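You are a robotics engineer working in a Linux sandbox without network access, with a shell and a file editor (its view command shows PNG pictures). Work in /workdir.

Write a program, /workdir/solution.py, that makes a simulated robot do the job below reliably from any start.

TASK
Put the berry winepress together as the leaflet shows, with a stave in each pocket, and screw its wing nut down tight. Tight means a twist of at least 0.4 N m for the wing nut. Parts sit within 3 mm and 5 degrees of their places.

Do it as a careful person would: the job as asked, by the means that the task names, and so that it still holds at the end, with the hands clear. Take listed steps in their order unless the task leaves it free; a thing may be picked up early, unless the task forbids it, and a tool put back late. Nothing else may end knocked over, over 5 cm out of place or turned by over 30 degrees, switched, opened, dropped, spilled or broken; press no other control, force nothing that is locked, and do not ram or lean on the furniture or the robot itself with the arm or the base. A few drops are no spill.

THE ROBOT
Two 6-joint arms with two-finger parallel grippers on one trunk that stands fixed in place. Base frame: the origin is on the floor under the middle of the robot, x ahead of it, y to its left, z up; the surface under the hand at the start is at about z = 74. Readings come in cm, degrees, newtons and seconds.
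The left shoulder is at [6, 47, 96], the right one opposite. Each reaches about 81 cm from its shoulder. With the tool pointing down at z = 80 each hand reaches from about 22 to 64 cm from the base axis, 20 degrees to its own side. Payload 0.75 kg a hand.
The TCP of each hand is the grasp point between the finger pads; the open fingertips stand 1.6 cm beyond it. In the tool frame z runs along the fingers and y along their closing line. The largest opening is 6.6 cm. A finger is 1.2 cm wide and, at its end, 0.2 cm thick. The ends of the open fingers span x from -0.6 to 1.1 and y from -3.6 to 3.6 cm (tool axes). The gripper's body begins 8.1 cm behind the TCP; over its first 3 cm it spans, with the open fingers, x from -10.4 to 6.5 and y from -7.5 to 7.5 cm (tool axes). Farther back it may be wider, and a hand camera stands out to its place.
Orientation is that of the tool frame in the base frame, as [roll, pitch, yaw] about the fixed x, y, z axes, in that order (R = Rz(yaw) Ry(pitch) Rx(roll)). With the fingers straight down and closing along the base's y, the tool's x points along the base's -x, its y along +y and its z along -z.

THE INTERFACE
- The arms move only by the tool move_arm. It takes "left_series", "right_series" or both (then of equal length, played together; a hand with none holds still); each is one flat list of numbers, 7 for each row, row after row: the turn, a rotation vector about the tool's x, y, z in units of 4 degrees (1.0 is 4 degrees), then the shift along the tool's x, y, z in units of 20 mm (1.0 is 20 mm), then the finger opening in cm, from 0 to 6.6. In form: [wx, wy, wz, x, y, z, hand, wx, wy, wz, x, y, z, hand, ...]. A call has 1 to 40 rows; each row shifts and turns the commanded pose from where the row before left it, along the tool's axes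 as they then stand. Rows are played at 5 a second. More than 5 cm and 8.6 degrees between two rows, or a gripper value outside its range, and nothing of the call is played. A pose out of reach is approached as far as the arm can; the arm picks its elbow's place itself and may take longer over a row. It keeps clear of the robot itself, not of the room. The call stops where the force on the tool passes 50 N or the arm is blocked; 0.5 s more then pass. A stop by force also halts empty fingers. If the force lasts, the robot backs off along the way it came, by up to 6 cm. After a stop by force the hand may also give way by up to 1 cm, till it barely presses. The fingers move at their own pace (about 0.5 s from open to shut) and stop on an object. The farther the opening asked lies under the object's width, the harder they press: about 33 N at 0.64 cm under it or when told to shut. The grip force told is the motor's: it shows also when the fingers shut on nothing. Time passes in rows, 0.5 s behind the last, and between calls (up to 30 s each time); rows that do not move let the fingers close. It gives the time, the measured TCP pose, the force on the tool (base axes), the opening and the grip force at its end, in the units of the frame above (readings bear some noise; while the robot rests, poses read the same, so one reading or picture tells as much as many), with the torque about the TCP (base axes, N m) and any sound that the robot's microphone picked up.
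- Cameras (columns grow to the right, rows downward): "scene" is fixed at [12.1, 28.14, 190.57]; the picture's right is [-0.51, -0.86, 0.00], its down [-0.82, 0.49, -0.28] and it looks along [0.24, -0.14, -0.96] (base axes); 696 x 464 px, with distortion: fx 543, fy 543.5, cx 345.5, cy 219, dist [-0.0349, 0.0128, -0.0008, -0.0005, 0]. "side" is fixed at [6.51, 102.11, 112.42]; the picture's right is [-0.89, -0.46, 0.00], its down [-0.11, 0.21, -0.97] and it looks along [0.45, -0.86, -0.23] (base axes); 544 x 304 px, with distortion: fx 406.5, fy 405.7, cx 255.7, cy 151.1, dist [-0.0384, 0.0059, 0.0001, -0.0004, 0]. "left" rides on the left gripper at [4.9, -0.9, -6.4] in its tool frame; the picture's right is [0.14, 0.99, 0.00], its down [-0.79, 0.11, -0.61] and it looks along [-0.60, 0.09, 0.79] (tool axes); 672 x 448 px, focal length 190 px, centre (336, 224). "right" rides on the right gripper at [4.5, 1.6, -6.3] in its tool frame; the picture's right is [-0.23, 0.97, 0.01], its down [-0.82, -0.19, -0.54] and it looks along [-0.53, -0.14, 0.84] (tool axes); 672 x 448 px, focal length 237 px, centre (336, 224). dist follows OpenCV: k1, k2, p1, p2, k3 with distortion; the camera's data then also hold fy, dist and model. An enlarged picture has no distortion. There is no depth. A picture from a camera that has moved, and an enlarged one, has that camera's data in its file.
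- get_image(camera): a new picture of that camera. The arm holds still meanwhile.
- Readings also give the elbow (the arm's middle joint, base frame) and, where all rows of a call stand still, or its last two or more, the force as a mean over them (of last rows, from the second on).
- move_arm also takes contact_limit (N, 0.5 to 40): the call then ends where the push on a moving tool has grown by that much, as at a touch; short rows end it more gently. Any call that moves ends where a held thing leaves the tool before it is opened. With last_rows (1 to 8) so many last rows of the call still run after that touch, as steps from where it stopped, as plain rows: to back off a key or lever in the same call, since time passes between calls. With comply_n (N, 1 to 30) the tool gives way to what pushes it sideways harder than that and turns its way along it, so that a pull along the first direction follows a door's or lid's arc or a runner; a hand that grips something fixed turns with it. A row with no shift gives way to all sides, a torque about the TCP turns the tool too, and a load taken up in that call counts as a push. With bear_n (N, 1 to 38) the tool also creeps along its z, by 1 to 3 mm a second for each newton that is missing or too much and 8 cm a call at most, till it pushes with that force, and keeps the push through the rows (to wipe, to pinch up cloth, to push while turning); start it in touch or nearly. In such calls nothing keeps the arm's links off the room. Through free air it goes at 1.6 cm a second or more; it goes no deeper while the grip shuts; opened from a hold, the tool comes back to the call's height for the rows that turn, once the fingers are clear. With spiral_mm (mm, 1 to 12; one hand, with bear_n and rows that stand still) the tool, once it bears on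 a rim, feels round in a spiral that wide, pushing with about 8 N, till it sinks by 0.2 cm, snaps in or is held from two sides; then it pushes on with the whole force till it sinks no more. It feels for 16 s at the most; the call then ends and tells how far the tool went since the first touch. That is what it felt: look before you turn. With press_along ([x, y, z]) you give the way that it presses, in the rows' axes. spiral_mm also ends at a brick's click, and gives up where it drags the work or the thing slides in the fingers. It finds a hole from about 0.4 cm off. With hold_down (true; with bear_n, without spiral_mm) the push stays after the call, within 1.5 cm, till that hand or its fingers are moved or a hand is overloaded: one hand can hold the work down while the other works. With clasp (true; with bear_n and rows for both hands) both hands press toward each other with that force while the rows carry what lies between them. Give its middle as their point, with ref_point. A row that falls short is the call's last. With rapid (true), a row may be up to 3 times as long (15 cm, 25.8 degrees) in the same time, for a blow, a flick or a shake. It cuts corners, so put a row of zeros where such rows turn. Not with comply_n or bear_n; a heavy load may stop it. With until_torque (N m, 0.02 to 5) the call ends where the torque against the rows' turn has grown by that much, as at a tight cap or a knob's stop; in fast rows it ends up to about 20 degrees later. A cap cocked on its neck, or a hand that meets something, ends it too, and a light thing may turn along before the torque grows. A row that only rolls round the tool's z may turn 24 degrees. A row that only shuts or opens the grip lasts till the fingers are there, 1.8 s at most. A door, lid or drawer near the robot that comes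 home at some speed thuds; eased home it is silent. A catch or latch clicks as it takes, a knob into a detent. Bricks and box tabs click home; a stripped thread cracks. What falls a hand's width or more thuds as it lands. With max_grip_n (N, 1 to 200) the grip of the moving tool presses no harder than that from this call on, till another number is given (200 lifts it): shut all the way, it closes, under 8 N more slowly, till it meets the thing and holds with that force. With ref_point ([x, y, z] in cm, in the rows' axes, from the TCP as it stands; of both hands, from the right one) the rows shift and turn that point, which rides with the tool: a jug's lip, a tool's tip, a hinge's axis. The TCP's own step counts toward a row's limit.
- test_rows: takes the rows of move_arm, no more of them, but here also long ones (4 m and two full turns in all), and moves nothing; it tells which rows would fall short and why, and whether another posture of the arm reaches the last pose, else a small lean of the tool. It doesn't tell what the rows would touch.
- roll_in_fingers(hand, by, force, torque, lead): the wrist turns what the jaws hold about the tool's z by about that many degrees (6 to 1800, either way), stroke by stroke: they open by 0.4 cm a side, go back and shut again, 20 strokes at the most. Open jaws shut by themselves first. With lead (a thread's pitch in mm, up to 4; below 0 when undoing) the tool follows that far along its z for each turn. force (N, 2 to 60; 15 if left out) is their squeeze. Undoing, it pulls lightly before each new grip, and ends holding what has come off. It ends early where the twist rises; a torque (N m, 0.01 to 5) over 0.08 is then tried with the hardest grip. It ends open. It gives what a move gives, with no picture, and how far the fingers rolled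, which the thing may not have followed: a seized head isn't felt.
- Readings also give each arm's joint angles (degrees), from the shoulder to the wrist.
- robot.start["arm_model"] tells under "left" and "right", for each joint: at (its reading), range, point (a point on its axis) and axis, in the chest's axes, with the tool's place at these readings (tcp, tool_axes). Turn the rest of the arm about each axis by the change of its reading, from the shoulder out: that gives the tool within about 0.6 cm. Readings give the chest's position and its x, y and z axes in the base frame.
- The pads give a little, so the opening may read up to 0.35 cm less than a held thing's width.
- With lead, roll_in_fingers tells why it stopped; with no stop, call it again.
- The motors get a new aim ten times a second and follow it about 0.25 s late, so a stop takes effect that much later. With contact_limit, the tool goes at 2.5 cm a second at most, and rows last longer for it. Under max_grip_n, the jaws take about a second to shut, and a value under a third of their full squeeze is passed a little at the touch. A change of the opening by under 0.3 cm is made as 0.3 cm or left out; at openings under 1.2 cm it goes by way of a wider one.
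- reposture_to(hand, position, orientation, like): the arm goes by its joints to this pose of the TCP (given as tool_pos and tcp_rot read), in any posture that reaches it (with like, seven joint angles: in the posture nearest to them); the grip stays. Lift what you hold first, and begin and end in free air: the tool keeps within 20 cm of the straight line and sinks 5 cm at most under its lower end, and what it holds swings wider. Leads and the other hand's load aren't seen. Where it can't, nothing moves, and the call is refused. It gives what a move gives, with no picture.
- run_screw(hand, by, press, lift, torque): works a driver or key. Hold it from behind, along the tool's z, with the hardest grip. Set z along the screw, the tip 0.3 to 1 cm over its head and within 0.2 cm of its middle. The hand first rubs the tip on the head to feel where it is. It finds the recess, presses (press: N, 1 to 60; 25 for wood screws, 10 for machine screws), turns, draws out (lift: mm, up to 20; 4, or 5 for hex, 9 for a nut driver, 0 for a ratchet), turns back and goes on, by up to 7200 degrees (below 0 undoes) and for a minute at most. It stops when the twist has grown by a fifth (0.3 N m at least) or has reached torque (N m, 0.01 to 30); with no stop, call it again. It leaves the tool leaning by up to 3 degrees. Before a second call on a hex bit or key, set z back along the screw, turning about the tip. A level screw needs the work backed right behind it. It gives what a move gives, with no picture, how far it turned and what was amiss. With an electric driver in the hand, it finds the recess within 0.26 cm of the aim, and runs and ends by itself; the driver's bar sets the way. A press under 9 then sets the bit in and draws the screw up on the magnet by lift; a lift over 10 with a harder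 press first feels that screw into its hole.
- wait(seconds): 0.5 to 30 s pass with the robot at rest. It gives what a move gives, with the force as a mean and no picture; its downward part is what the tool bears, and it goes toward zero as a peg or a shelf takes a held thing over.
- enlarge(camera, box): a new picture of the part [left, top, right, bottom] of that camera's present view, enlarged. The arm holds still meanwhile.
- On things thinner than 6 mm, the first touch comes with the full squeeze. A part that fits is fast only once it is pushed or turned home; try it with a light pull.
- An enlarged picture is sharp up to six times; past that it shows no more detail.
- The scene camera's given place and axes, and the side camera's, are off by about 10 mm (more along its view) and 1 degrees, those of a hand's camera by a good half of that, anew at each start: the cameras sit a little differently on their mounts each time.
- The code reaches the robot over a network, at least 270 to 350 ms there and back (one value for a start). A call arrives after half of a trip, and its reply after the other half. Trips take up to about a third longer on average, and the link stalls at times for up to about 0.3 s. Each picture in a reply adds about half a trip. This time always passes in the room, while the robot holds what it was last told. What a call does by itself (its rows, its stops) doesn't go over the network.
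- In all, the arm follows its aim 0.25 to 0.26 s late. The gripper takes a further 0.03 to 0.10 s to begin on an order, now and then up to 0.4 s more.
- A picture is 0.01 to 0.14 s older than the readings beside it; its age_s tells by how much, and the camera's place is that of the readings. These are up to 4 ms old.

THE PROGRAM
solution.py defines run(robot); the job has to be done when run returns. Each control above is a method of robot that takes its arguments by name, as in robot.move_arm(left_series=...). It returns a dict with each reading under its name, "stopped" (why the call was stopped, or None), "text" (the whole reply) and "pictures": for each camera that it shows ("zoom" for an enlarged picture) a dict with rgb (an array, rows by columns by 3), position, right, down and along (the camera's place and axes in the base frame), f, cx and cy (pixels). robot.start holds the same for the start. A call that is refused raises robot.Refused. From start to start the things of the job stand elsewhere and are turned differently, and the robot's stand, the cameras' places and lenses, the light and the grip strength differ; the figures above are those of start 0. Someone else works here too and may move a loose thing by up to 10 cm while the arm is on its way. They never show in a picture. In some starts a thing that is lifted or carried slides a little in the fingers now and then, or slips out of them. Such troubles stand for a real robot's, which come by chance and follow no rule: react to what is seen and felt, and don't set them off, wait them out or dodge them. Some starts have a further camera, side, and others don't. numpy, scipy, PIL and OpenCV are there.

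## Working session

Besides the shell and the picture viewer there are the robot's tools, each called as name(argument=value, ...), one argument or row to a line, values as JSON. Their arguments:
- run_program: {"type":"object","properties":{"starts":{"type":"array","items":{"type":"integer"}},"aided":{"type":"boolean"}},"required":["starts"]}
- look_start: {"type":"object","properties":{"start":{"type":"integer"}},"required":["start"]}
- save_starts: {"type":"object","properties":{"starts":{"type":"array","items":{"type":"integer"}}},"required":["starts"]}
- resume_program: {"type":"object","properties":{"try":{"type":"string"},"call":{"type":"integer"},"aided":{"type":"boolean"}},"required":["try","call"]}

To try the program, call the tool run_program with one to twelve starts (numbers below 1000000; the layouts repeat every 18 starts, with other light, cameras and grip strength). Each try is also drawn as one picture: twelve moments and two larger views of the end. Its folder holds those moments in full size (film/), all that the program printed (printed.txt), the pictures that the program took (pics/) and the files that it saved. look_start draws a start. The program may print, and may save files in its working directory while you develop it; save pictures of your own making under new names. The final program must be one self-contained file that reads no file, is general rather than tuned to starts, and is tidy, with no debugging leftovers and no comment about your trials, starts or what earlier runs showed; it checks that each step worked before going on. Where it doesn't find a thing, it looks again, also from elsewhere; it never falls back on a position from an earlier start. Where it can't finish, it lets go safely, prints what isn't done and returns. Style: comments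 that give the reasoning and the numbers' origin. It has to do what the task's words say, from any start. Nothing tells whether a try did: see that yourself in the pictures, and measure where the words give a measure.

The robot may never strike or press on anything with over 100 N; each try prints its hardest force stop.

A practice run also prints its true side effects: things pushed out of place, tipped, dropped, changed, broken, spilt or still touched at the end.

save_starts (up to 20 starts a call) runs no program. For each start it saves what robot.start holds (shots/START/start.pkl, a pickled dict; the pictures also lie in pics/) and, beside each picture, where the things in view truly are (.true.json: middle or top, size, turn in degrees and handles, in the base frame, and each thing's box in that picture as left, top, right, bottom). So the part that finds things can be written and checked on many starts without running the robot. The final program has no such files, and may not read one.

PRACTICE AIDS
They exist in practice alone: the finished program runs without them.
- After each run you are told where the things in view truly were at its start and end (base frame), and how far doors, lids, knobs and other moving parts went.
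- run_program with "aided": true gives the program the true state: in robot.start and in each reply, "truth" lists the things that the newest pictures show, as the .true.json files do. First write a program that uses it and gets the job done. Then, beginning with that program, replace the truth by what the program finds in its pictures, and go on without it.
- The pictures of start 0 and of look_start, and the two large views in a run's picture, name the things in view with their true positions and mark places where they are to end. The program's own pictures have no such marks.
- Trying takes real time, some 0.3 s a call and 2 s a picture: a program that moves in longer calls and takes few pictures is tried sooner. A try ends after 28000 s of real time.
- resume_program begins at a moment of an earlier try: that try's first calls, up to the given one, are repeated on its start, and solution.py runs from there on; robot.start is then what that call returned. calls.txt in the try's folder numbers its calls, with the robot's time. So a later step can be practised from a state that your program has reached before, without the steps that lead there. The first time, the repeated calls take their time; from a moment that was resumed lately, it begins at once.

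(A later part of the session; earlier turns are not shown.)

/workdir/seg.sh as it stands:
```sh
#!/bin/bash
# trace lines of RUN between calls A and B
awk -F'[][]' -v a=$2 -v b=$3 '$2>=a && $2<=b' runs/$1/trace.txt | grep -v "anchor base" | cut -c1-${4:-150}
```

```bash
cd /workdir && cat src/90_run.py src/80_skills.py
```

```text
# --------------------------------------------------------------------------
# The job.
# --------------------------------------------------------------------------

# The leaflet's steps, with the height of each part's underside over the table.
STACK = {"drain disc": DECK, "stave": POCKET_FLOOR, "hoop": POCKET_FLOOR + STAVE_LENGTH - 1.35,
         "pressing plate": DECK + 1.8, "spacer block": DECK + 5.4, "thrust collar": DECK + 8.0, "wing nut": DECK + 9.2}

# A picture or a plan with nothing usable in it can make the arithmetic fail; that is met like any other trouble.
SETBACKS = (Trouble, ArithmeticError, IndexError, ValueError, cv2.error)


class Job:
    """Decides each move anew from where the parts were last seen, so that it can go on after any trouble."""

    def __init__(self, bench):
        self.bench, self.fitter = bench, Fitter(bench)
        s, self.seats = bench.scale, {}
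        for name, height in STACK.items():
            T = shifted(bench.base.T, s * height * UP)
            if name == "stave":
                poses = T @ pose(rot_z(np.arange(18, 360, 36) * DEG)) @ pose(rot_z(90 * DEG), (s * POCKET_RADIUS, 0, 0))
                self.seats[name] = [Place(T, 2, s * (DECK - height), 1.45 * s, 3 * DEG) for T in poses]
            elif name == "hoop":
                self.seats[name] = [Place(T, 2, 1.3 * s, 0.3)]
            else:
                self.seats[name] = [Place(T, 24, s * (SPINDLE_TOP - height), 2.0)]
        self.grasps = {name: grasps_for(name, s) for name in STACK}
        self.nut, self.tight = Nut(self.fitter, self.seats["wing nut"][0]), False
        self.presses, self.reviewed = 0, False

    def empty_seats(self, name):
        if name == "wing nut" and self.nut.on_spindle():
            return []
        return [seat for seat in self.seats[name] if not any(map(seat.has, self.bench.named(name)))]

    def loose(self, name):
        return [thing for thing in self.bench.named(name) if not any(seat.has(thing) for seat in self.seats[name])]

    def find(self, thing):
        """Searches for a lost part.  It may have fallen into a seat, or back into its rack.
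        In a seat it is taken to stand high, so that it gets looked at and pressed home."""
        bench = self.bench
        nests = [shifted(seat.T, 0.3 * UP) for seat in self.empty_seats(thing.name)]
        if thing.name == "wing nut":        # halfway up its thread, with its wings any way round
            nests = [T @ pose(rot_z(yaw * DEG), 0.4 * UP) for T in nests for yaw in (0, 60, 120)]
        if thing.name == "stave":
            nests += [T for rack in bench.standing() if rack.name == "rack" for T in rack.T @ slot_poses(bench.scale)]
        taken = np.array([other.T[:3, 3] for other in bench.standing()])
        thing.T = bench.search(thing.name, nests=[T for T in nests if norm(taken - T[:3, 3]).min() > 0.7])

    def set_down(self, arm):
        """Stands a load on the table, if need be without seeing how it is held.
        What cannot be stood up as it is held goes back to where it lay."""
        thing, spot = arm.load, self.fitter.spot_for(arm)
        access = Planner(self.bench, thing, [arm], [arm.grasp]).access(spot, False)
        tool = (access.pose[0, 0] if np.isfinite(access.cost[0, 0]) else thing.T) @ arm.grasp.T
        try:
            self.fitter.put(arm, spot)
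        except Trouble:
            if arm.load is not None and not arm.has_lost_load():
                self.bench.travel(arm, arm.posture(shifted(tool, 8 * UP)))
                arm.line(tool)
                arm.fingers(WIDE)
            arm.load = thing.T = None

    def free_hands(self):
        """After a step that did not work: leaves both hands empty, open and clear of everything."""
        for arm in self.bench.arms:
            if arm.has_lost_load():
                arm.load.T, arm.load = None, None
            if arm.load is not None:
                self.fitter.rise(arm)
                self.set_down(arm)
            elif arm.opening == 0:
                arm.fingers(arm.width() + 0.6)
            self.fitter.rise(arm)
            arm.fingers(WIDE)

    def plan(self, name):
        """The next move for a kind of part."""
        bench, seats, grasps = self.bench, self.empty_seats(name), self.grasps[name]
        things = [thing for thing in self.loose(name) if thing.T is not None]
        if not things:
            raise Trouble(f"a {name} is not to be found")
        if name == "wing nut" and things[0].has_fallen():
            return self.plan_grip(seats[0], things[0], self.nut.rim_grasps)
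        planner = Planner(bench, things[0], bench.arms, grasps)
        sources = [planner.access(place_of(thing), True) for thing in things]
        # Staves are shared out so that each pocket gets one that an arm can bring there, and
        # the pocket that has most to lose once its neighbours are filled comes first.
        filled = copy(bench)
        filled.things = bench.things + [Thing(name, bench.kit[name], seat.T) for seat in seats]
        taking = np.array([source.cost for source in sources]) + [grasp.cost for grasp in grasps]
        now, later = (np.minimum([(taking + p.access(seat, False).cost).min((1, 2)) for seat in seats], 40)
                      for p in (planner, Planner(filled, things[0], bench.arms, grasps)))
        pairs = linear_sum_assignment(now + 0.3 * np.minimum(later - now, 8))
        k, t = (index[(later - 0.9 * now)[pairs].argmax()] for index in pairs)
        move = planner.first_move(things[t], sources[t], seats[k], bench.spots(things[t]) if now[k, t] > 16 else [])
        trace("PLAN", name, self.seats[name].index(seats[k]), "%.1f" % move.cost, move.arm.name, move.grasp.tag, "" if move.place is seats[k] else move.place.T[:3, 3])
        return move

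    def plan_grip(self, seat, thing, grasps):
        """The grip on a stuck or fallen part, at the side that stands highest."""
        bench, moves = self.bench, []
        planner = Planner(bench, thing, bench.arms, grasps)
        for T in place_of(thing).poses:
            access = planner.access(Place(T, 1), True)
            for (a, g), cost in np.ndenumerate(access.cost):
                higher = T[2, :2] @ apply(grasps[g].T, PAD)[:2]
                cost += grasps[g].cost - 20 * higher        # 0.2 cm of height outweigh an awkward posture
                moves.append(Move(cost, thing, bench.arms[a], grasps[g], T, access.lift[a, g], seat))
        move = min(moves, key=lambda move: move.cost)
        trace("PRESS", thing.name, "%.1f" % move.cost, move.arm.name, move.grasp.tag, apply(inv(seat.T) @ move.pose @ move.grasp.T, PAD))
        return move

    def review(self):
        """Looks at whether all staves still stand in their pockets, as the hoop will hide them.
        One that does not stand out from its neighbours in the side views is looked at from above."""
        bench, self.reviewed = self.bench, True
        for arm in bench.arms:
            self.fitter.watch(arm, self.seats["hoop"][0].T)
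        for stave in bench.named("stave"):
            T, stave.T = stave.T, None
            fit = self.fitter.look(arm, stave, shifted(T, np.outer([0, 1, 2], UP)), [0.1, 0.1, 0.5, 0.02, 0.02, 0.02])
            if fit.score > FOUND or bench.examine(bench.scene, stave.body, fit.T, [0]).score > SURE:
                stave.T = T if norm((fit.T - T)[:3, 3]) < 0.3 else fit.T      # it was measured from closer by

    def steps_left(self):
        return [name for name in STACK if self.empty_seats(name) or name == "wing nut" and not self.tight]

    def advance(self, name):
        """Makes one move toward getting a kind of part in place."""
        if not self.empty_seats(name):
            self.nut.screw()
            self.tight = True
            hoop = self.bench.named("hoop")[0]      # it has play, and the fingers have worked close to it since
            self.fitter.check(self.bench.arms[0], hoop, hoop.T)
            return
        stuck = [pair for pair in product(self.empty_seats(name), self.loose(name)) if Place.holds(*pair)]
        # What four pushes have not brought home is taken out and put in anew.
        self.presses = self.presses + 1 if stuck and self.presses < 4 else 0
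        if name == "hoop" and not stuck and not self.reviewed:
            return self.review()
        move = self.plan_grip(*stuck[0], self.grasps[name]) if self.presses else self.plan(name)
        if not np.isfinite(move.cost):
            if name != "wing nut":
                move.thing.T = None     # it may have been seen wrongly
                raise Trouble(f"no hand can bring the {name} to its place")
            self.nut.stroke(8)      # far out, it can be gripped only with its wings in line with the arm
            return
        try:
            self.carry_out(move)
        except Trouble:
            move.grasp.cost += 1.5      # so that a grasp which keeps failing gives way to another
            raise

    def carry_out(self, move):
        """Grips the part, and presses it home or takes it to the move's place."""
        if not self.fitter.grip(move):
            return
        if self.presses:
            return self.fitter.press(move.arm, move.place)
        self.reviewed = False
        self.fitter.lift(move.arm)
        if move.place is self.nut.seat:
            return self.nut.stand_up(move.arm) if move.thing.has_fallen() else self.nut.start(move.arm)
        self.fitter.put(move.arm, move.place)

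    def work(self):
        """Goes on through troubles, within reason: if all goes well, the job takes 18 moves."""
        troubles, troubled = Counter(), False
        for _ in range(100):
            stage = sum(len(self.empty_seats(name)) for name in STACK)
            if not self.steps_left() or troubles[stage] > 7:
                break
            try:
                if troubled:
                    self.free_hands()
                troubled = False
                trace("state", self)
                for thing in self.bench.things:
                    if thing.T is None and thing.name in STACK:
                        self.find(thing)
                if self.steps_left():
                    self.advance(self.steps_left()[0])
            except SETBACKS as trouble:
                trace("TROUBLE", trouble)
                print(f"A step did not work: {trouble}.")
                troubles[stage], troubled = troubles[stage] + 1, True

    def withdraw(self):
        """Sets down what is still held and draws both arms up."""
        for _ in range(3):
            try:
                self.free_hands()
                return self.bench.fold()
            except SETBACKS as trouble:
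                print(f"The hands did not get clear: {trouble}.")


def run(robot):
    bench = Bench(robot)
    for _ in range(2):
        try:
            bench.survey()
            break
        except SETBACKS as trouble:
            print(f"The survey did not work: {trouble}.")
    else:
        print("Nothing is put together.")
        return
    job = Job(bench)
    job.work()
    job.withdraw()
    trace("END", job)
    left = job.steps_left()
    print(f"Not done: {', '.join(left)}." if left else "The press is together and its nut is tight.")
# --------------------------------------------------------------------------
# Skills: taking a part, seeing how it sits in the fingers, putting it in.
# --------------------------------------------------------------------------

# Places of the left hand from which its camera watches the other's work: one out of
# that one's reach, and two that see the press some 30 degrees farther round.
POSTS = np.array([(30, 42, 106), (54, 46, 102), (24, 20, 108)])


class Fitter:
    """One hand works while the other's camera watches from the side."""

    def __init__(self, bench):
        self.bench = bench

    def watch(self, arm, T, post=POSTS[0]):
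        """Parks an arm with its camera on the pose T."""
        place = post * np.sign(arm.shoulder)
        sight = T[:3, 3] - place
        tilt = np.arctan2(norm(sight[:2]), -sight[2])
        q = np.clip(arm.posture(pose(rot_z(bearing(sight)) @ rot_y(np.pi - tilt), place)), LOWEST, HIGHEST)
        worker = apply(self.bench.other(arm).tool(), np.outer([0, -HAND], UP))
        if norm(q - arm.goal) > 0.3 and norm(worker - place).min() > 26:      # each hand is 13 cm round
            self.bench.travel(arm, q, 3)
            arm.fingers(WIDE)
        if arm.correction is None:      # from so far off, the calibrated camera still errs by up to 0.3 cm
            arm.correction = self.bench.correction(arm, 1)

    def rise(self, arm):
        """Lifts the hand straight up until its load and its open fingers are clear of everything."""
        T, points = arm.tool(arm.goal), np.vstack([arm.points(), arm.hand.points(WIDE)])
        heights = np.arange(0, self.bench.relief(BERTH).depth(T, points) + BERTH + 1, 0.5)
        reachable = leeway(arm.posture(shifted(T, heights[:, None] * UP))) > min(leeway(arm.goal), 0) - 3 * DEG
        if reachable[1:2].any():
            arm.line(shifted(T, heights[np.logical_and.accumulate(reachable)].max() * UP))

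    def peer(self, arm, T, thing):
        """Goes to the tool pose T or, where the camera of a leaning hand would look past the
        thing, as far back from there and dipped as brings it into the picture."""
        ahead, relief = unit(T[:3, 2] * [1, 1, 0]), self.bench.relief(BERTH)
        q = arm.posture(T)
        for back in range(2, 16, 2):
            _, down, along = apply(inv(arm.camera(q)) @ thing.T, thing.body.centre)
            V = pose(rot_of(np.cross(UP, ahead) * 2 * back * DEG) @ T[:3, :3], T[:3, 3] - back * ahead)
            farther = arm.posture(shifted(V, max(relief.depth(V, arm.points()) + BERTH, 0) * UP))
            if -down < 0.7 * along or leeway(farther) < 0:      # the pictures end at 0.95 or more
                break
            q = farther
        self.bench.travel(arm, q)

    def look(self, arm, thing, guesses, slack):
        """Fits a thing to close-ups by both hands' cameras, which see it from two sides.
        Each guess is tried with a wide and a narrow search, as the wide one may
        take an edge for its near neighbour."""
        views = [camera.view(surroundings(thing.body, guesses[0], 1.5)) for camera in (arm, self.bench.other(arm))]
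        others, best = self.bench.scenery(views[0], thing), None
        for T in guesses:
            fits = [refine(views, thing.body, T, slack, others, reaches) for reaches in (NEAR, NEAR[-3:])]
            fit = max(fits, key=lambda fit: fit.score)
            if best is None or fit.score > max(best.score, SEEN):       # the first guess is by far the likeliest
                best = fit
            if best.score > FOUND:
                break
        trace("fit", "look", views, thing.body, best, others)
        if best.score > 0.2:        # over two views, a wrong fit finds a tenth of the edges, a right one a third
            return best
        if thing is arm.load and best.count < FEW:      # it is hidden, but the fingers still feel it
            return Fit(guesses[0])
        raise Trouble(f"the {thing.name} is not seen where it should be")

    def group(self, thing):
        """The things that move as one with a thing, and their body in the frame of the first."""
        bench = self.bench
        for rack in bench.standing():
            if rack.name == "rack":
                slots = (rack.T @ slot_poses(bench.scale))[:, :3, 3]
                staves = [stave for stave in bench.standing(rack) if norm(slots - stave.T[:3, 3]).min() < 0.7]
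                if thing in (rack, *staves):
                    return [rack, *staves], loaded_rack_body(bench.scale, [inv(rack.T) @ stave.T for stave in staves])
        return [thing], thing.body

    def sight(self, arm, thing):
        """Corrects a thing's pose from a close-up by the hand that is about to take it."""
        things, body = self.group(thing)
        T = things[0].T
        within = [inv(T) @ member.T for member in things]
        view = arm.view(surroundings(body, T, 2))
        others = self.bench.scenery(view, *things)
        level = pose(T[:3, :3].T, body.centre)
        slack = about(level, [0.8, 0.8, 0.1, 0.004, 0.004, 0.06])
        fit = refine([view], body, sweep(view, body, T, 1.4, others)[1], slack, others, prior=T)
        trace("fit", "take", [view], body, fit, others)
        fit = perched(view, body, fit, others) or fit
        trace("  moved by", untwist(inv(T) @ fit.T))
        for member in things:
            member.T = None
        T = fit.T if fit.score > SEEN else self.bench.search(things[0].name, body)
        for member, place in zip(things, within):
            member.T = None if T is None else T @ place
        if T is not fit.T:
            raise Trouble(f"the {thing.name} was no longer in its place")

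    def grip(self, move):
        """Grips a thing.  Gives False, with nothing touched, if a closer look calls for a new plan."""
        bench, arm, thing, grasp = self.bench, move.arm, move.thing, move.grasp
        self.watch(bench.other(arm), move.place.T)
        thing.T, arm.opening = move.pose, WIDE
        self.peer(arm, shifted(move.pose @ grasp.T, move.lift * UP), thing)
        if move.place.holds(thing):
            self.check(arm, thing, thing.T)
        else:
            self.sight(arm, thing)
        T = thing.T @ grasp.T
        if norm((T - move.pose @ grasp.T)[:3, 3]) > 0.6 or move.place.has(thing):
            return False
        bench.travel(arm, arm.posture(shifted(T, move.lift * UP)))
        arm.opening = grasp.opening
        for height in (2.2, 0):
            arm.line(shifted(T, height * UP), 0.5 + height / 4)
            arm.settle(shifted(T, height * UP), PAD, 0.12)
        width = arm.fingers(0)
        trace("  gripped", width, round(grasp.width, 2), arm.miss(T, PAD))
        if not -0.45 < width - grasp.width < 0.3:       # the pads give by up to 0.35 cm
            arm.fingers(grasp.opening)
            raise Trouble(f"the fingers missed the {thing.name}")
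        hold = inv(arm.tool()) @ thing.T
        arm.load, arm.grasp = thing, grasp
        arm.hold = shifted(hold, -apply(hold @ grasp.T, PAD) * [0, 1, 0])       # the fingers centre it
        return True

    def lift(self, arm):
        """Lifts the load.  If it lies with its edge under the tray, it comes out sideways first."""
        bench, thing, T = self.bench, arm.load, arm.tool(arm.goal)
        points = apply(inv(bench.base.T) @ thing.T, thing.body.points) / bench.scale
        under = TRAY_RADIUS + 0.4 - norm(points[:, :2]).min()
        if under > 0 and points[:, 2].min() < 1:
            T = shifted(T, under * unit((thing.T - bench.base.T)[:3, 3]) + 0.15 * UP)
            arm.line(T, 0.3)
        arm.line(shifted(T, 2 * UP), 0.4)
        self.rise(arm)

    def inspect_hold(self, arm, posts=()):
        """Measures how the load sits in the fingers, from further posts too while its
        foot is unsure.  Gives how far that was from where it was thought to be."""
        tool, foot = arm.tool(), arm.hold[:3, 3]
        slack = about(inv(arm.hold) @ pose(p=PAD), [0.4, 0.1, 0.4, 0.04, 0.1, 0.04])
        swings = pose(rot_y(np.array([0, -15, 15, -30, 30, -45, 45]) * DEG), PAD) @ pose(p=-PAD)
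        guesses = np.vstack([shifted(tool @ swings @ arm.hold, -sunk * UP) for sunk in (0, 0.7, 1.4, 2.1)])
        fit = self.look(arm, arm.load, guesses, slack)
        for post in posts:
            if fit.spread[:2].max() > 0.11:     # a third of what the chamfers take in
                self.watch(self.bench.other(arm), fit.T, post)
                fit = min(fit, self.look(arm, arm.load, [fit.T], slack), key=lambda fit: fit.spread[:2].max())
        trace("  slid", untwist(pose(p=-PAD) @ inv(tool) @ fit.T @ inv(arm.hold) @ pose(p=PAD)) / [1, 1, 1, DEG, DEG, DEG], round(fit.score, 2), fit.spread[:3])
        arm.hold = inv(tool) @ fit.T
        arm.grasp = arm.grasp.as_held(arm.hold)
        return norm(arm.hold[:3, 3] - foot)

    def spot_for(self, arm, stance=np.eye(4)):
        """The free place on the table that is easiest to serve with the load as it is held."""
        planner, spots = Planner(self.bench, arm.load, [arm], [arm.grasp]), self.bench.spots(arm.load)
        for spot in spots:
            spot.poses = spot.poses @ stance
        return min(spots, key=lambda spot: planner.access(spot, False).cost.min())

    def bring(self, arm, place):
        """Carries the load over a place.  Gives its pose there, and how far above that to let go."""
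        planned = None
        while planned is not arm.grasp:
            planned = arm.grasp
            access = Planner(self.bench, arm.load, [arm], [planned]).access(place, False)
            cost, T, lift, fall = (x[0, 0] for x in access)
            if not np.isfinite(cost):
                raise Trouble(f"the {arm.load.name} cannot be put down as it is held")
            self.bench.travel(arm, arm.posture(shifted(T @ planned.T, lift * UP)))
            self.inspect_hold(arm)
        trace("  over place: lift %.1f fall %.2f" % (lift, fall))
        return T, fall

    def lower(self, arm, T, entry, height):
        """Lowers the load into its counterpart, to a height above the pose T."""
        def go(z, step):
            tool = shifted(T, z * UP) @ inv(arm.hold)
            arm.line(tool, step)
            return tool, arm.hold[:3, 3]

        def foot():
            return (arm.tool() @ arm.hold - T)[:3, 3]

        for _ in range(4):
            aim = entry + 0.5
            arm.settle(*go(aim + 0.8, 0.8), 0.22)
            arm.settle(*go(aim, 0.3))
            if self.inspect_hold(arm, POSTS[1:] if entry else ()) > 0.1 and foot()[2] > entry - 0.3:
                arm.settle(*go(aim, 0.3))
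            # Sliding freely, the arm lags by 0.5 cm at most.  At 0.8 cm it presses with some 9 N.
            while foot()[2] > height + 0.15 and foot()[2] - aim < 0.8:
                aim -= min(foot()[2] - height, 1.6)
                go(aim, 0.12 if foot()[2] > entry else 0.3)
                trace("  down", round(aim, 2), foot(), arm.reading("force"))
            if foot()[2] - aim > 0.4:
                go(foot()[2] - 0.25, 1)     # or the hand would spring down as it lets go
            out = shifted(arm.tool(arm.goal), (entry + 1.3 - foot()[2]) * UP)
            self.inspect_hold(arm)
            if norm(foot()[:2]) < 0.4 and foot()[2] < np.clip(entry - 0.35, 0.3, height + 2):
                return
            arm.line(out, 0.5)      # back the way it came, before the aim is bettered
        raise Trouble(f"the {arm.load.name} does not go in")

    def check(self, arm, thing, T):
        """Lifts the hand off a thing that should be at the pose T, and looks at where it is."""
        thing.T = T
        self.rise(arm)
        arm.fingers(WIDE)
        self.peer(arm, arm.tool(arm.goal), thing)
        thing.T = None      # lost, unless it is seen
        thing.T = self.look(arm, thing, shifted(T, np.outer([0, 1, 2], UP)), [0.2, 0.2, 0.5, 0.04, 0.04, 0.04]).T
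        trace("  sits", untwist(inv(T) @ thing.T) / [1, 1, 1, DEG, DEG, DEG])

    def let_go(self, arm, T):
        thing = arm.load
        arm.fingers(arm.grasp.release)
        arm.load = None
        self.check(arm, thing, T)

    def put(self, arm, place):
        T, fall = self.bring(arm, place)
        self.lower(arm, T, place.entry, fall if place.entry else -0.3)      # on the table, until it touches
        self.let_go(arm, T)

    def press(self, arm, place):
        """Presses home and centres a load that has stuck short of its seat."""
        T = min(place.poses[place.costs == 0], key=lambda T: norm(turn_of(inv(T) @ arm.load.T)))
        aim = tool = T @ inv(arm.hold)
        for push in (0, 8, 16, 4, 0, 0):        # the hoop, which fits tightest, goes home under 7 to 15 N
            arm.follow([arm.posture(aim)], push)
            trace("  pressed", push, arm.miss(tool, PAD), arm.miss(tool, arm.hold[:3, 3]), arm.reading("force"))
            aim = shifted(aim, -np.clip(0.6 * arm.miss(tool, arm.hold[:3, 3]), -0.12, 0.12) * [1, 1, 0])
        place.within = min(place.within + 0.025, 0.28)      # what pressing does not better may use up the reserve
        self.let_go(arm, T)
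```

```bash
cd /workdir && cat mont.py | head -30; ls runs/062_start152/pics | grep png | awk 'NR>190' | tr '\n' ' ' | cut -c1-2500; echo; cat runs/062_start152/pics/$(ls runs/062_start152/pics | grep json | sed -n 230p) | head -30; sed -n 1,5p runs/062_start152/calls.txt; cat src/55_arm.py
```

```text
import sys
from PIL import Image
def mont(files,out,cols=2,scale=1.0):
    ims=[Image.open(f).convert('RGB') if isinstance(f,str) else Image.fromarray(f) for f in files]
    if scale!=1: ims=[i.resize((int(i.width*scale),int(i.height*scale)),Image.LANCZOS) for i in ims]
    w=max(i.width for i in ims);h=max(i.height for i in ims)
    rows=(len(ims)+cols-1)//cols
    im=Image.new('RGB',(w*cols,h*rows))
    for j,i in enumerate(ims): im.paste(i,((j%cols)*w,(j//cols)*h))
    im.save(out)
if __name__=='__main__':
    mont(sys.argv[4:],sys.argv[1],int(sys.argv[2]),float(sys.argv[3]))
517_zoom.png 522_zoom.png 523_zoom.png 527_zoom.png 528_zoom.png 531_zoom.png 542_zoom.png 543_zoom.png 546_zoom.png 547_zoom.png 554_zoom.png 555_zoom.png 561_zoom.png 562_zoom.png 566_zoom.png 569_zoom.png 582_zoom.png 583_zoom.png 586_zoom.png 587_zoom.png 595_zoom.png 596_zoom.png 600_zoom.png 601_zoom.png 603_zoom.png 615_zoom.png 616_zoom.png 620_zoom.png 621_zoom.png 626_zoom.png 627_zoom.png 639_zoom.png 640_zoom.png 641_zoom.png 644_zoom.png 648_zoom.png 658_zoom.png 659_zoom.png 662_zoom.png 663_zoom.png 667_zoom.png 668_zoom.png 672_zoom.png 673_zoom.png 683_zoom.png 684_zoom.png 685_zoom.png 688_zoom.png 691_zoom.png 701_zoom.png 702_zoom.png 705_zoom.png 706_zoom.png 710_zoom.png 711_zoom.png 716_zoom.png 717_zoom.png 720_zoom.png 730_zoom.png 731_zoom.png 735_zoom.png 736_zoom.png 738_zoom.png 739_zoom.png 746_zoom.png 747_zoom.png 751_zoom.png 758_zoom.png 759_zoom.png 768_zoom.png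 769_zoom.png 778_zoom.png 779_zoom.png 789_zoom.png 790_zoom.png 799_zoom.png 800_zoom.png 809_zoom.png 810_zoom.png 819_zoom.png 820_zoom.png 830_zoom.png 831_zoom.png 840_zoom.png 841_zoom.png 850_zoom.png 851_zoom.png 860_zoom.png 861_zoom.png 870_zoom.png 871_zoom.png 902_zoom.png 903_zoom.png 933_zoom.png 934_zoom.png 958_zoom.png 959_zoom.png 968_zoom.png 969_zoom.png 972_zoom.png 973_zoom.png 

{"position": [25.71, 48.48, 103.81], "right": [0.8521, 0.5026, -0.1459], "down": [0.016, 0.2536, 0.9672], "along": [0.5231, -0.8265, 0.208], "f": 1301.7, "cx": 414.0, "cy": 842.0, "age_s": 0.092}1 1.1 s reposture_to
2 10.0 s move_arm
3 11.8 s move_arm
4 12.9 s reposture_to
5 21.6 s move_arm
# --------------------------------------------------------------------------
# The robot: its readings, its cameras and its two arms.
# --------------------------------------------------------------------------

WIDE = 6.6          # the largest opening


class Trouble(Exception):
    """A step did not work."""


def camera_pose(picture):
    u, _, v = np.linalg.svd(np.stack([picture["right"], picture["down"], picture["along"]], 1))
    return pose(u @ v, picture["position"])


class Link:
    """The robot with its newest readings."""

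    def __init__(self, robot):
        self.robot, self.reading = robot, robot.start

    def call(self, control, **arguments):
        try:
            self.reading = getattr(self.robot, control)(**arguments)
        except self.robot.Refused as refusal:
            raise Trouble(f"{control} was refused: {refusal}")
        trace("call", control, arguments, self.reading)
        return self.reading

    def picture(self, camera, T, points=None):
        """A picture of the points by the camera at T, or of all that it sees.  It is
        always an enlarged one, as these have no distortion."""
        lens = self.robot.start["pictures"][camera]
        size = np.array(lens["rgb"].shape[1::-1])
        middle, half = size / 2, size / 2
        if points is not None:
            x = apply(inv(T), points)
            pixels = np.clip(x[:, :2] / np.maximum(x[:, 2:], 0.5) * lens["f"] + [lens["cx"], lens["cy"]], 0, size)
            half = half * max((np.ptp(pixels, axis=0) / size).max(), 1 / 6)     # sharp up to six times
            middle = np.clip((pixels.min(0) + pixels.max(0)) / 2, half, size - half)
        frame = np.r_[middle - half, middle + half].round().astype(int).tolist()
        reply = self.robot.enlarge(camera=camera, box=frame)
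        trace("picture", camera, reply)
        return reply["pictures"]["zoom"]


class FixedCamera:
    """The scene camera.  Its given pose is corrected once the base is surveyed."""

    def __init__(self, link, name):
        self.link, self.name = link, name
        self.T = camera_pose(link.robot.start["pictures"][name])

    def view(self, points=None):
        return View(self.link.picture(self.name, self.T, points), self.T)


class Hand:
    """The gripper's shape in the tool frame.  The fingers taper evenly from the
    body, whose spans are given, to their tips; all else is drawn generously."""

    def __init__(self, camera):
        def section(side, z):
            back = TIP - z
            return box((-0.6 - 0.28 * back, 0.9 + 0.24 * back), (0, side * (0.2 + 0.43 * back)), [z])

        stations = ((TIP, 0.0, 0.2), (0.0, -3.0, 0.4), (-3.0, -8.1, 0.8))
        self.fingers, points, sides = {}, [], []
        for side in (-1, 1):
            self.fingers[side] = Body(Block(np.vstack([section(side, TIP), section(side, -8.1)]), BLACK))
            for front, back, spacing in stations:
                points.append(skin(np.vstack([section(side, front), section(side, back)]), spacing))
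                sides += [side] * len(points[-1])
        lens = camera + box(*[(-1.3, 1.3)] * 3)
        bulk = [box((-3.6, 3.6), (-7.8, 7.8), (-11, -7.8)), box((-4, 4), (-4.5, 4.5), (-24, -11)),
                box((-12.3, -4), (-3, 3), (-15, -8)), np.vstack([lens, lens + [-1, 0, -4]])]
        self.body = Body(*(Block(corners, BLACK) for corners in bulk))
        self.shut = np.vstack(points + [skin(corners, 1.0) for corners in bulk])
        self.spread = np.outer(np.r_[sides, np.zeros(len(self.shut) - len(sides))], [0, 0.5, 0])

    def points(self, opening):
        return self.shut + opening * self.spread

    def bodies(self, T, opening):
        return [(self.body, T)] + [(f, T @ pose(p=(0, side * opening / 2, 0))) for side, f in self.fingers.items()]


class Arm:
    """An arm with its hand camera.  Poses are true ones, joint angles are as read;
    errors holds what lies between them: six offsets of the joints, then a twist
    of the camera on its mount and one of the shoulder."""

    def __init__(self, link, name):
        self.link, self.name, self.shoulder = link, name, SHOULDERS[name]
        self.mount = inv(self.read_pose()) @ camera_pose(link.robot.start["pictures"][name])
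        self.hand = Hand(self.mount[:3, 3])
        self.errors = np.zeros(18)
        self.opening, self.load, self.grasp = WIDE, None, None
        self.hold = None        # the load's pose in the tool frame
        self.correction = None  # of the camera's pose, while the arm stays where it was measured
        self.forget_command()

    def reading(self, what):
        return self.link.reading[f"{self.name}_{what}"]

    def read_pose(self):
        roll, pitch, yaw = np.array(self.reading("tcp_rot")) * DEG
        return pose(rot_z(yaw) @ rot_y(pitch) @ rot_x(roll), self.reading("tool_pos"))

    def width(self):
        return self.reading("grip_width")

    def has_lost_load(self):
        return self.load is not None and self.width() < self.grasp.width / 2

    def joints(self, read_pose=None):
        return inverse(shifted(self.read_pose() if read_pose is None else read_pose, -self.shoulder))

    def tool(self, q=None):
        q = self.joints() if q is None else q
        return shifted(twist(self.errors[12:]) @ forward(q + self.errors[:6]), self.shoulder)

    def camera(self, q=None):
        return self.tool(q) @ twist(self.errors[6:12]) @ self.mount

    def posture(self, T):
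        return inverse(inv(twist(self.errors[12:])) @ shifted(T, -self.shoulder)) - self.errors[:6]

    def points(self):
        """Points on the hand and its load, in the tool frame."""
        if self.load is None:
            return self.hand.points(self.opening)
        return np.vstack([self.hand.points(self.width()), apply(self.hold, self.load.points())])

    def view(self, points=None):
        picture = self.link.picture(self.name, self.camera(), points)
        q = self.joints(camera_pose(picture) @ inv(self.mount))
        return View(picture, self.camera(q) if self.correction is None else self.correction @ self.camera(q), q)

    def forget_command(self):
        """Rows add to a commanded pose that is never told.  At the start and after a
        stop, the reading is the best guess for it."""
        self.command, self.goal = self.read_pose(), self.joints()
        self.side, self.trim, self.anchored = np.zeros(6), np.zeros((2, 6)), False

    def anchor(self):
        """Makes the commanded pose known again.  For free air only."""
        self.forget_command()
        T = shifted(forward(self.goal + lead(self.goal, 0)), self.shoulder)
        angles = Rotation.from_matrix(T[:3, :3]).as_euler("xyz", degrees=True)
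        self.link.call("reposture_to", hand=self.name, position=T[:3, 3].tolist(), orientation=angles.tolist())
        self.command, self.anchored = T, True

    def rows_to(self, T):
        """Rows from the commanded pose to T.  The robot rounds each to 0.01 cm and
        0.01 degrees; doing so here keeps the remainders from adding up."""
        rows = []
        for step in between(self.command, T, 2.1)[1:]:
            x = untwist(inv(self.command) @ step)
            shift, turn = x[:3].round(2), (x[3:] / DEG).round(2)
            self.command = self.command @ twist(np.r_[shift, turn * DEG])
            rows.append([*turn / 4, *shift / 2, self.opening])
        return rows

    def send(self, rows):
        for first in range(0, len(rows), 40):
            series = np.ravel(rows[first:first + 40]).tolist()
            stopped = self.link.call("move_arm", **{self.name + "_series": series})["stopped"]
            if stopped:
                self.forget_command()
                raise Trouble(stopped.split(";")[0])
            if self.has_lost_load():
                raise Trouble(f"the {self.load.name} slipped out of the fingers")

    def follow(self, postures, push=0.0):
        """Moves through the postures, with the lead that friction and sag ask for."""
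        rows, self.goal, self.correction = [], self.joints(), None
        for q in postures:
            # A joint counts as turned round once it is to go back by 0.2 degrees, its scatter at rest.
            self.side, self.goal = np.clip(self.side + (q - self.goal) / (0.1 * DEG), -1, 1), q
            aim = q + lead(q, self.side, push) + self.trim[0] + self.side * self.trim[1]
            rows += self.rows_to(shifted(forward(aim), self.shoulder))
        self.send(rows + [[0] * 6 + [self.opening]])

    def line(self, T, step=1.0):
        """Moves straight to T, by step cm a row."""
        postures = self.posture(between(self.tool(self.goal), T, step)[1:])
        if leeway(postures).min() < min(leeway(self.goal), 0) - 4 * DEG:
            raise Trouble(f"the {self.name} arm does not reach")
        self.follow(postures)

    def miss(self, T, point=(0, 0, 0)):
        """Where a point of the tool frame is, from where it would be with the tool at T."""
        return apply(self.tool(), point) - apply(T, point)

    def settle(self, T, point=(0, 0, 0), within=0.16):
        """Trims the aim in free air until the point is where T puts it.  Misses of up
        to 0.2 cm are mostly the scatter of a move, and hardly count toward the trim."""
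        for _ in range(5):
            miss = norm(self.miss(T, point) * [1, 1, 0.5])
            trace("miss", self.miss(T, point))
            if miss < within:
                break
            if miss > 1:
                raise Trouble(f"something is in the {self.name} hand's way")
            share = max(0.6 * (1 - (0.16 / miss) ** 2), 0.15)
            self.trim += share / 2 * (self.goal - self.joints()) * [np.ones(6), self.side]
            self.follow([self.goal])

    def fingers(self, opening):
        """Opens or shuts the fingers, and gives the width that they came to."""
        self.opening = float(np.clip(opening, 0, WIDE))
        self.send([[0] * 6 + [self.opening]] * 3)
        return self.width()
```

```bash
cd /workdir && ./seg.sh 061_start138 555 615 170 | head -60
```

```text
[557]   fit 128 look spacer block 0.57 241 [50.06 -1.41 83.77] yaw 8.9 lean 0.3 sd [0.05 0.05 0.04]
[557]   sits [-0.12 -0.02 -0.   -0.14  0.29 -0.  ]
[557] state saved at t 1243.4
[557] PLAN thrust collar 0 1.9 right (0, 33, 0, 3.1, 0) 
[560]   fit 129 take thrust collar 0.55 121 [ 37.14 -35.25  73.16] yaw 135.0 lean 0.0 sd [0.06 0.04 0.06]
[560]   moved by [ 0.04  0.13 -0.06 -0.    0.    0.  ]
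[566]    settle 4 [0.14 0.   0.09] [-0.09 -0.06 -0.02]
[566]   gripped 2.96 3.07 [ 0.06  0.02 -0.06]
[571]   fit 130 look thrust collar 0.62 162 [50.18 -1.29 90.82] yaw 53.9 lean 0.6 sd [0.05 0.04 0.03]
[571]   slid [ 0.03  0.01  0.01  0.27  0.68 -0.18] 0.62 [0.05 0.04 0.03]
[571]   over place: lift 4.3 fall 0.00
[575]    settle 2 [-0.04 -0.07 -0.14] [ 0.07 -0.07  0.16]
[575]   fit 131 look thrust collar 0.67 163 [50.23 -1.44 89.61] yaw 53.7 lean 0.3 sd [0.05 0.04 0.03]
[575]   slid [ 0.02  0.01  0.02 -0.13 -0.06  0.08] 0.67 [0.05 0.04 0.03]
[576]   down 1.61 [-0.01  0.04  1.81] [2.5, 1.7, 6.8]
[577]   down 0.01 [0.01 0.04 0.19] [1.8, 1.6, 5.9]
[578]   down -0.17 [0.02 0.03 0.02] [2.2, 1.5, 5.8]
[580]   fit 132 look thrust collar 0.38 86 [50.61 -0.75 85.78] yaw 53.8 lean 30.2 sd [0.08 0.06 0.07]
[580]   slid [  0.27   0.02   0.62  -0.37 -30.07   0.13] 0.38 [0.08 0.06 0.07]
[581] TROUBLE the right arm does not reach
[586]   fit 133 look thrust collar 0.19 226 [ 46.06 -20.14  77.2 ] yaw -75.1 lean 0.6 sd [0.07 0.05 0.06]
[591] state saved at t 1320.6
[596]   fit 134 examine thrust collar 0.18 84 [50.56 -1.38 86.48] yaw -6.1 lean 0.0 sd [0.8  0.1  2.21]
[596]   fit 135 perched thrust collar 0.27 100 [50.2  -1.58 87.82] yaw -6.8 lean 18.1 sd [0.18 0.27 0.93]
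[597]   fit 136 examine thrust collar 0.88 125 [ 46.08 -19.66  72.74] yaw 0.0 lean 0.0 sd [0.27 0.22 0.99]
[597] PLAN thrust collar 0 1.9 right (0, 41, 0, 3.1, 0) 
[603]   fit 138 take thrust collar 0.76 123 [ 45.88 -19.6   73.19] yaw -45.0 lean 0.0 sd [0.06 0.04 0.05]
[603]   moved by [-0.01 -0.08 -0.03  0.    0.   -0.  ]
[607]    settle 2 [ 0.02 -0.02  0.06] [ 0.02 -0.    0.08]
[607]   gripped 2.92 3.07 [0.12 0.06 0.08]
[608] !! move_arm ['stopped in row 7 (right hand): the held thing left the tool; the commanded pose is now the measured one'] [[-0.9, 1.3, -0.3], [-3.4, -4.9, 0.9]]
[608] TROUBLE stopped in row 7 (right hand): the held thing left the tool
[612] state saved at t 1379.8
```

```bash
cd /workdir && P=runs/062_start152/pics; python mont.py /tmp/m1.png 4 0.55 $P/648_zoom.png $P/658_zoom.png $P/659_zoom.png $P/662_zoom.png $P/663_zoom.png $P/667_zoom.png $P/668_zoom.png $P/672_zoom.png $P/673_zoom.png $P/683_zoom.png $P/684_zoom.png $P/685_zoom.png $P/688_zoom.png $P/691_zoom.png $P/701_zoom.png $P/702_zoom.png; ls runs/061_start138 runs/061_start138/* | head -30; ls dev
```

```text
runs/061_start138/calls.txt
runs/061_start138/film.png
runs/061_start138/printed.txt
runs/061_start138/solution.py
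runs/061_start138/trace.txt

runs/061_start138:
calls.txt
film
film.png
fits
pics
printed.txt
solution.py
states
trace.txt

runs/061_start138/film:
00_0s.png
01_68s.png
02_107s.png
03_186s.png
04_311s.png
05_496s.png
06_698s.png
07_962s.png
08_1199s.png
09_1486s.png
10_1739s.png
11_2040s.png
__pycache__
baseT2.pkl
built_052.py
built_055.py
built_060.py
droptest.py
dv.py
ed.py
final_062.py
full.py
harness.py
hooptest.py
k0.py
layouts.pkl
m_base.py
m_base2.py
m_cal.py
m_col.py
m_err.py
m_fric.py
m_k.py
m_parts.py
m_parts2.py
m_stave.py
parts.pkl
resume.py
sits.py
slips.py
states
t_72.py
t_cal.py
t_fits.py
t_hull.py
t_hull2.py
t_leaf.py
t_off.py
t_plan.py
t_refit.py
t_search.py
t_synth.py
```

View /tmp/m1.png

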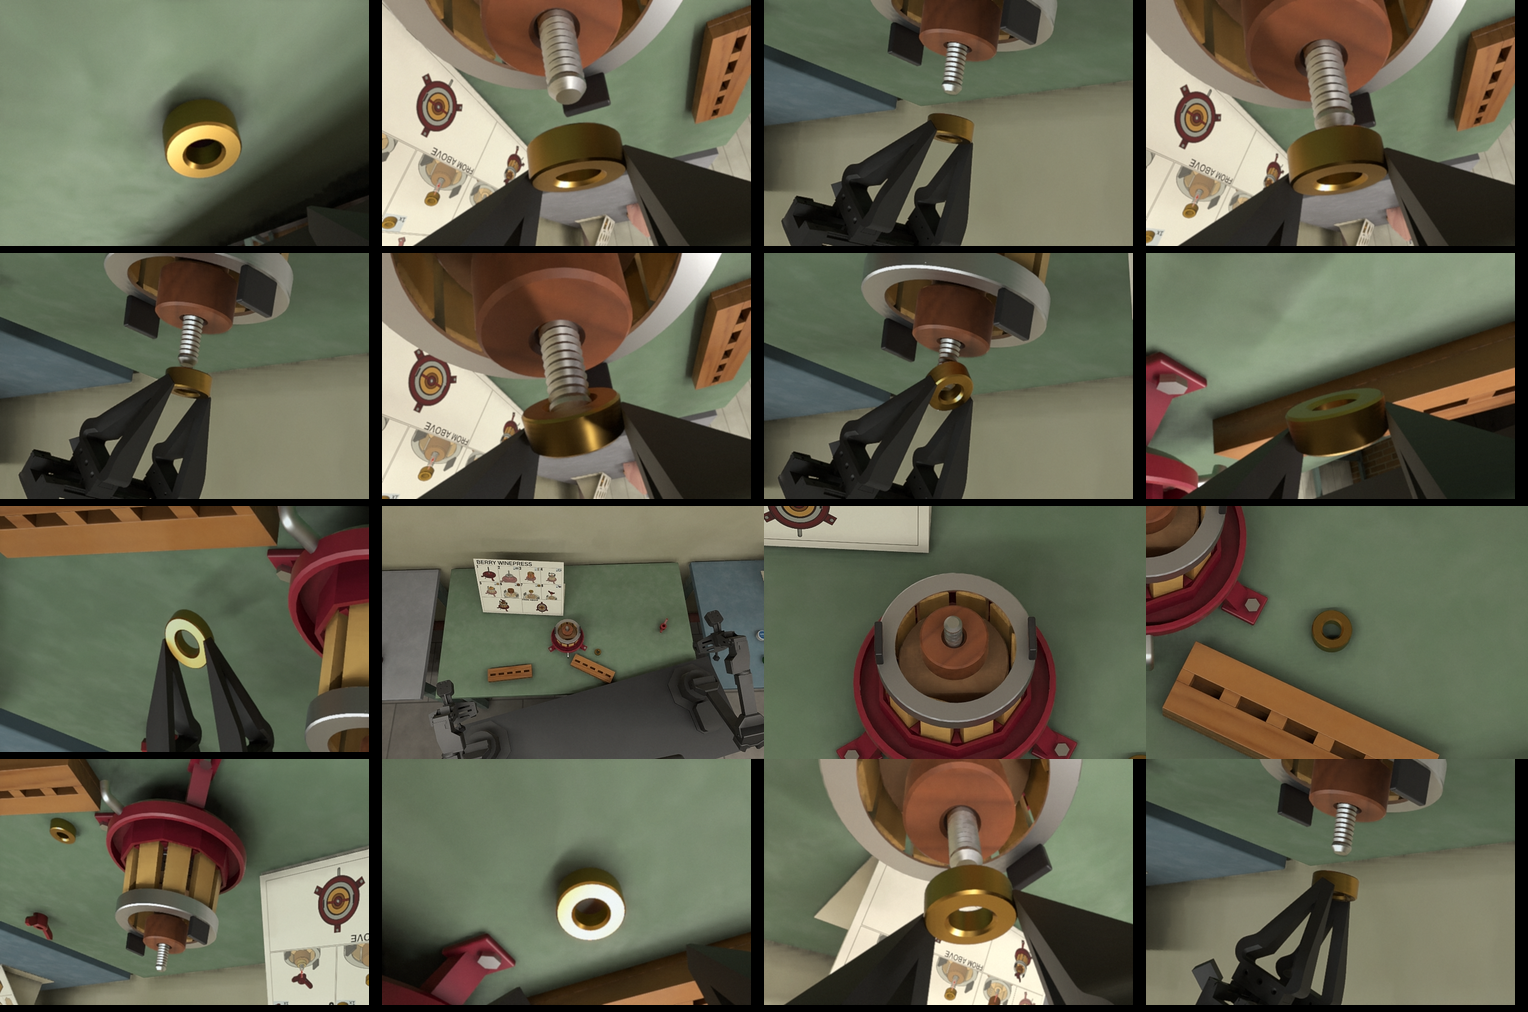

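```bash
cd /workdir && ls runs/061_start138/fits | grep -E "13[0-3]" ; ls runs/061_start138/pics | grep png | tr '\n' ' ' | grep -oE "(6[0-9][0-9]_zoom.png ){1,40}" | head -3; cat dev/t_fits.py | head -40; cat src/70_plans.py | sed -n 1,130p
```

```text
130.jpg
131.jpg
132.jpg
133.jpg
600_zoom.png 605_zoom.png 606_zoom.png 610_zoom.png 611_zoom.png 614_zoom.png 625_zoom.png 626_zoom.png 629_zoom.png 630_zoom.png 634_zoom.png 635_zoom.png 640_zoom.png 641_zoom.png 651_zoom.png 652_zoom.png 653_zoom.png 656_zoom.png 659_zoom.png 673_zoom.png 674_zoom.png 675_zoom.png 679_zoom.png 682_zoom.png 690_zoom.png 691_zoom.png 694_zoom.png 695_zoom.png 699_zoom.png 
from dv import *
import glob,collections
res=collections.defaultdict(list)
for run in sys.argv[1:]:
    for f in sorted(glob.glob(f'/workdir/runs/{run}/fits/*.pkl')):
        d=loadfit(run,int(f[-7:-4])); body=kit_bodies(d['s'])[d['name']]
        others=[(stave_body(d['s']),T) if len(b.solids)==1 and getattr(b.solids[0],'colour',0)==(230,180,108) else (b,T) for b,T in d['others']]
        fit=refine(d['views'],body,d['T'],[.3,.3,.3,.02,.02,.02],others,(8,5,3,2,2))
        wrong=refine(d['views'],body,shifted(d['T'],[1.3,1.5,0]),[.05,.05,.05,.005,.005,.02],others,(5,3,2,2))
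        res[d['tag'],d['name']].append((fit.score,wrong.score,norm(apply(fit.T,body.centre)-apply(d['T'],body.centre))))
for k,v in res.items(): v=np.array(v); print(k,len(v),'score',v[:,0].min().round(2),v[:,0].mean().round(2),'wrong',v[:,1].max().round(2),'moved',np.median(v[:,2]).round(3))
# --------------------------------------------------------------------------
# Plans: which hand takes a part, and how.  An upright hand reaches only 60 cm,
# less than most of the work lies away, so the hands mostly lean.
# --------------------------------------------------------------------------

PAD = np.array([0.25, 0.0, 0.85])      # the middle of the fingers' last 1.5 cm, where they pinch
TILTS = (0, 12, 24, 33, 41, 48, 55, 63, 72)
REGRASP = 8         # the cost of setting a part down to take it anew; an easy move costs about 3


class Grasp:
    """A pinch over the point (x, y) of a part, with the fingertips down to the
    height z.  The hand points toward heading, tilt from the vertical, with its
    camera below it or, rolled, above.  T is the tool's pose in the part's frame."""

    def __init__(self, place, heading, tilt, rolled, width, gap, cost):
        R = rot_z(heading) @ rot_y(np.pi - tilt) @ rot_z(np.pi * rolled)
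        lowest = ((box((-0.6, 0.9), [0], [TIP]) - PAD) @ R[2]).min()
        self.T = pose(R, place - lowest * UP) @ pose(p=-PAD)
        self.width, self.opening = width, min(width + 2 * gap, WIDE)
        self.release = min(width + 0.5, self.opening)
        # From above the hand, the camera sees less of what the fingers hold.
        self.cost = cost + ((tilt - 25 * DEG) / (30 * DEG)) ** 2 + rolled * (0.5 + tilt / (12 * DEG))
        trace("grasp", self, (round(heading / DEG), round(tilt / DEG), rolled, round(float(width), 1), cost))

    def as_held(self, hold):
        """This grasp, or what has become of it if the part has slid in the fingers."""
        slip = untwist(pose(p=-PAD) @ hold @ self.T @ pose(p=PAD))
        if norm(slip[:3]) < 0.3 and norm(slip[3:]) < 3 * DEG:
            return self
        grasp = copy(self)
        grasp.T = inv(hold)
        return grasp


def grasps_for(name, s):
    """Each kind of pinch is: where, the hand's headings, the width, the room beside each finger, a cost."""
    kinds = {
        "drain disc": [((0, 0, 0.5), [0], 2.6, 0.8, 0)],
        "pressing plate": [((0, 0, 2.2), [0], 3.6, 0.8, 0)],
        "spacer block": [((0, 0, 1.0), [0], 5.2, 0.8, 0)],
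        "thrust collar": [((0, 0, 0.24), [0], 3.2, 0.8, 0)],
        "wing nut": [((0, 0, 0.7), [0], 3.0, 0.8, 0), ((0, 0, 0.9), [-20, 20], 3.0, 0.8, 1),
                     ((0, 0, 1.3), [-40, 40], 3.0, 0.8, 4)],
        "hoop": [((0, 5.8, 1.9), [0, 180], 0.5, 0.7, 0)]       # by a lug, or by the ring
        + [(rot_z(a * DEG) @ (0, 5.39, 0.4), [a, a + 180], 1.52, 0.7, 2) for a in (45, 90, 135)],
        "stave": [((0, 0, 6.3), [0], STAVE_THICKNESS, 0.6, 0), ((0, 0, 6.7), [90], STAVE_WIDTH, 0.28, 1),
                  ((-0.8, 0, 6.5), [0], STAVE_THICKNESS, 0.6, 2), ((0, -0.8, 5.9), [90], STAVE_WIDTH, 0.6, 4)],
    }[name]
    return [Grasp(s * np.array(place), heading * DEG, tilt * DEG, rolled, s * width, gap, cost)
            for place, headings, width, gap, cost in kinds
            for heading, tilt, rolled in product(headings, TILTS, (0, 1))]


def rim_grasps(s):
    """Pinches across the two faces of a fallen wing nut's hub, down to 0.3 cm from its axis."""
    grasps = [Grasp(0 * UP, heading, tilt * DEG, rolled, 2.42 * s, 0.6, 0)
              for heading, tilt, rolled in product((0, np.pi), TILTS, (0, 1))]
    for grasp in grasps:
        grasp.T = pose(rot_x(90 * DEG) @ grasp.T[:3, :3], grasp.width / 2 * UP) @ pose(p=-(TIP + 0.3) * UP)
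    return grasps


def strain(q):
    """A cost that grows toward the limits of the postures.  Near the straight elbow
    there is no reach left for corrections, so that limit counts from farther off."""
    room = np.minimum(q - LOWEST, HIGHEST - q) / DEG
    cost = (np.exp(-np.maximum(room, 0) / [10, 4, 18, 15, 15, 8]) * [2, 2, 6, 2, 3, 2]).sum(-1)
    return np.where((room > [3, 1, 5, 5, 3, 4]).all(-1), cost + (q[..., 3] / 2) ** 2, np.inf)


class Place:
    """Where a part stands or may stand: at T, or turned about its z by any of so
    many equal steps.  Coming down, it meets its counterpart entry cm above there,
    and from fall cm above it may be left to slide home.  At a cost, it may come
    turned by play, which the counterpart then takes out."""

    def __init__(self, T, steps, entry=0.0, fall=0.0, play=0.0):
        self.T, self.entry, self.fall = T, entry, fall
        self.within = 0.18      # a part that is home is seen up to 0.15 cm off
        turns, askew = np.meshgrid(np.arange(steps) * 2 * np.pi / steps, np.unique([-play, 0, play]))
        self.poses, self.costs = T @ pose(rot_z((turns + askew).ravel())), np.abs(askew.ravel()) / DEG

    def holds(self, thing):
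        """Whether a thing has entered its counterpart here, home or not."""
        if thing.T is None:
            return False
        off = (thing.T - self.T)[:3, 3]
        return norm(off[:2]) < 0.6 and -0.5 < off[2] < self.entry - 0.1 and lean_of(thing.T) < 8 * DEG

    def has(self, thing):
        """Whether a thing sits here, foot and middle closer than the 3 mm and 5 degrees that the job asks for."""
        if not self.holds(thing) or lean_of(thing.T) > 4 * DEG:
            return False
        T, marks = inv(self.T) @ thing.T, np.outer([0, thing.body.centre[2]], UP)
        turned = thing.name == "hoop" and abs(wrap(yaw_of(T), np.pi)) > 3.5 * DEG
        return norm(apply(T, marks) - marks).max() < self.within and not turned


def place_of(thing):
    """The place where a thing lies, in all the poses that look the same."""
    place = Place(thing.T, 24 if thing.name in ROUND_PARTS else 2)
    if thing.has_fallen() and thing.name != "wing nut":     # either end may become its foot
        flip = pose(rot_x(np.pi), 2 * thing.body.centre)
        place.poses, place.costs = np.vstack([place.poses, place.poses @ flip]), np.tile(place.costs, 2)
    return place


class Planner:
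    """Weighs arms and grasps for a part, among the things as they stand."""

    def __init__(self, bench, thing, arms, grasps):
        self.arms, self.grasps, self.points = arms, grasps, thing.points()
        *self.reliefs, self.berth = (bench.relief(margin) for margin in (0.1, 0.4, BERTH))

    def access(self, place, taking):
        """For each arm and grasp: the cost of serving a place, the part's best pose
        there, the height above it where hand and part are clear of everything, and
        how early to let go because the fingers have no room farther down."""
        costs, lifts, falls = np.zeros((3, len(self.arms), len(self.grasps), len(place.poses)))
        tools = place.poses @ np.array([grasp.T for grasp in self.grasps])[:, None]
        sunk = self.berth.depth(place.poses, self.points)
        for a, arm in enumerate(self.arms):
            costs[a] = np.where(tools[..., 2, 2] < 0, strain(arm.posture(tools)) / 2 + place.costs, np.inf)
            for g, grasp in enumerate(self.grasps):
                k = np.flatnonzero(np.isfinite(costs[a, g]))
                points = arm.hand.points(grasp.opening if taking else grasp.release)
                tight, roomy = (relief.depth(tools[g, k], points) + 0.1 for relief in self.reliefs)
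                wide = self.berth.depth(tools[g, k], arm.hand.points(WIDE))
                lifts[a, g, k] = np.maximum(np.maximum(wide, sunk[k]) + BERTH, 4)
```

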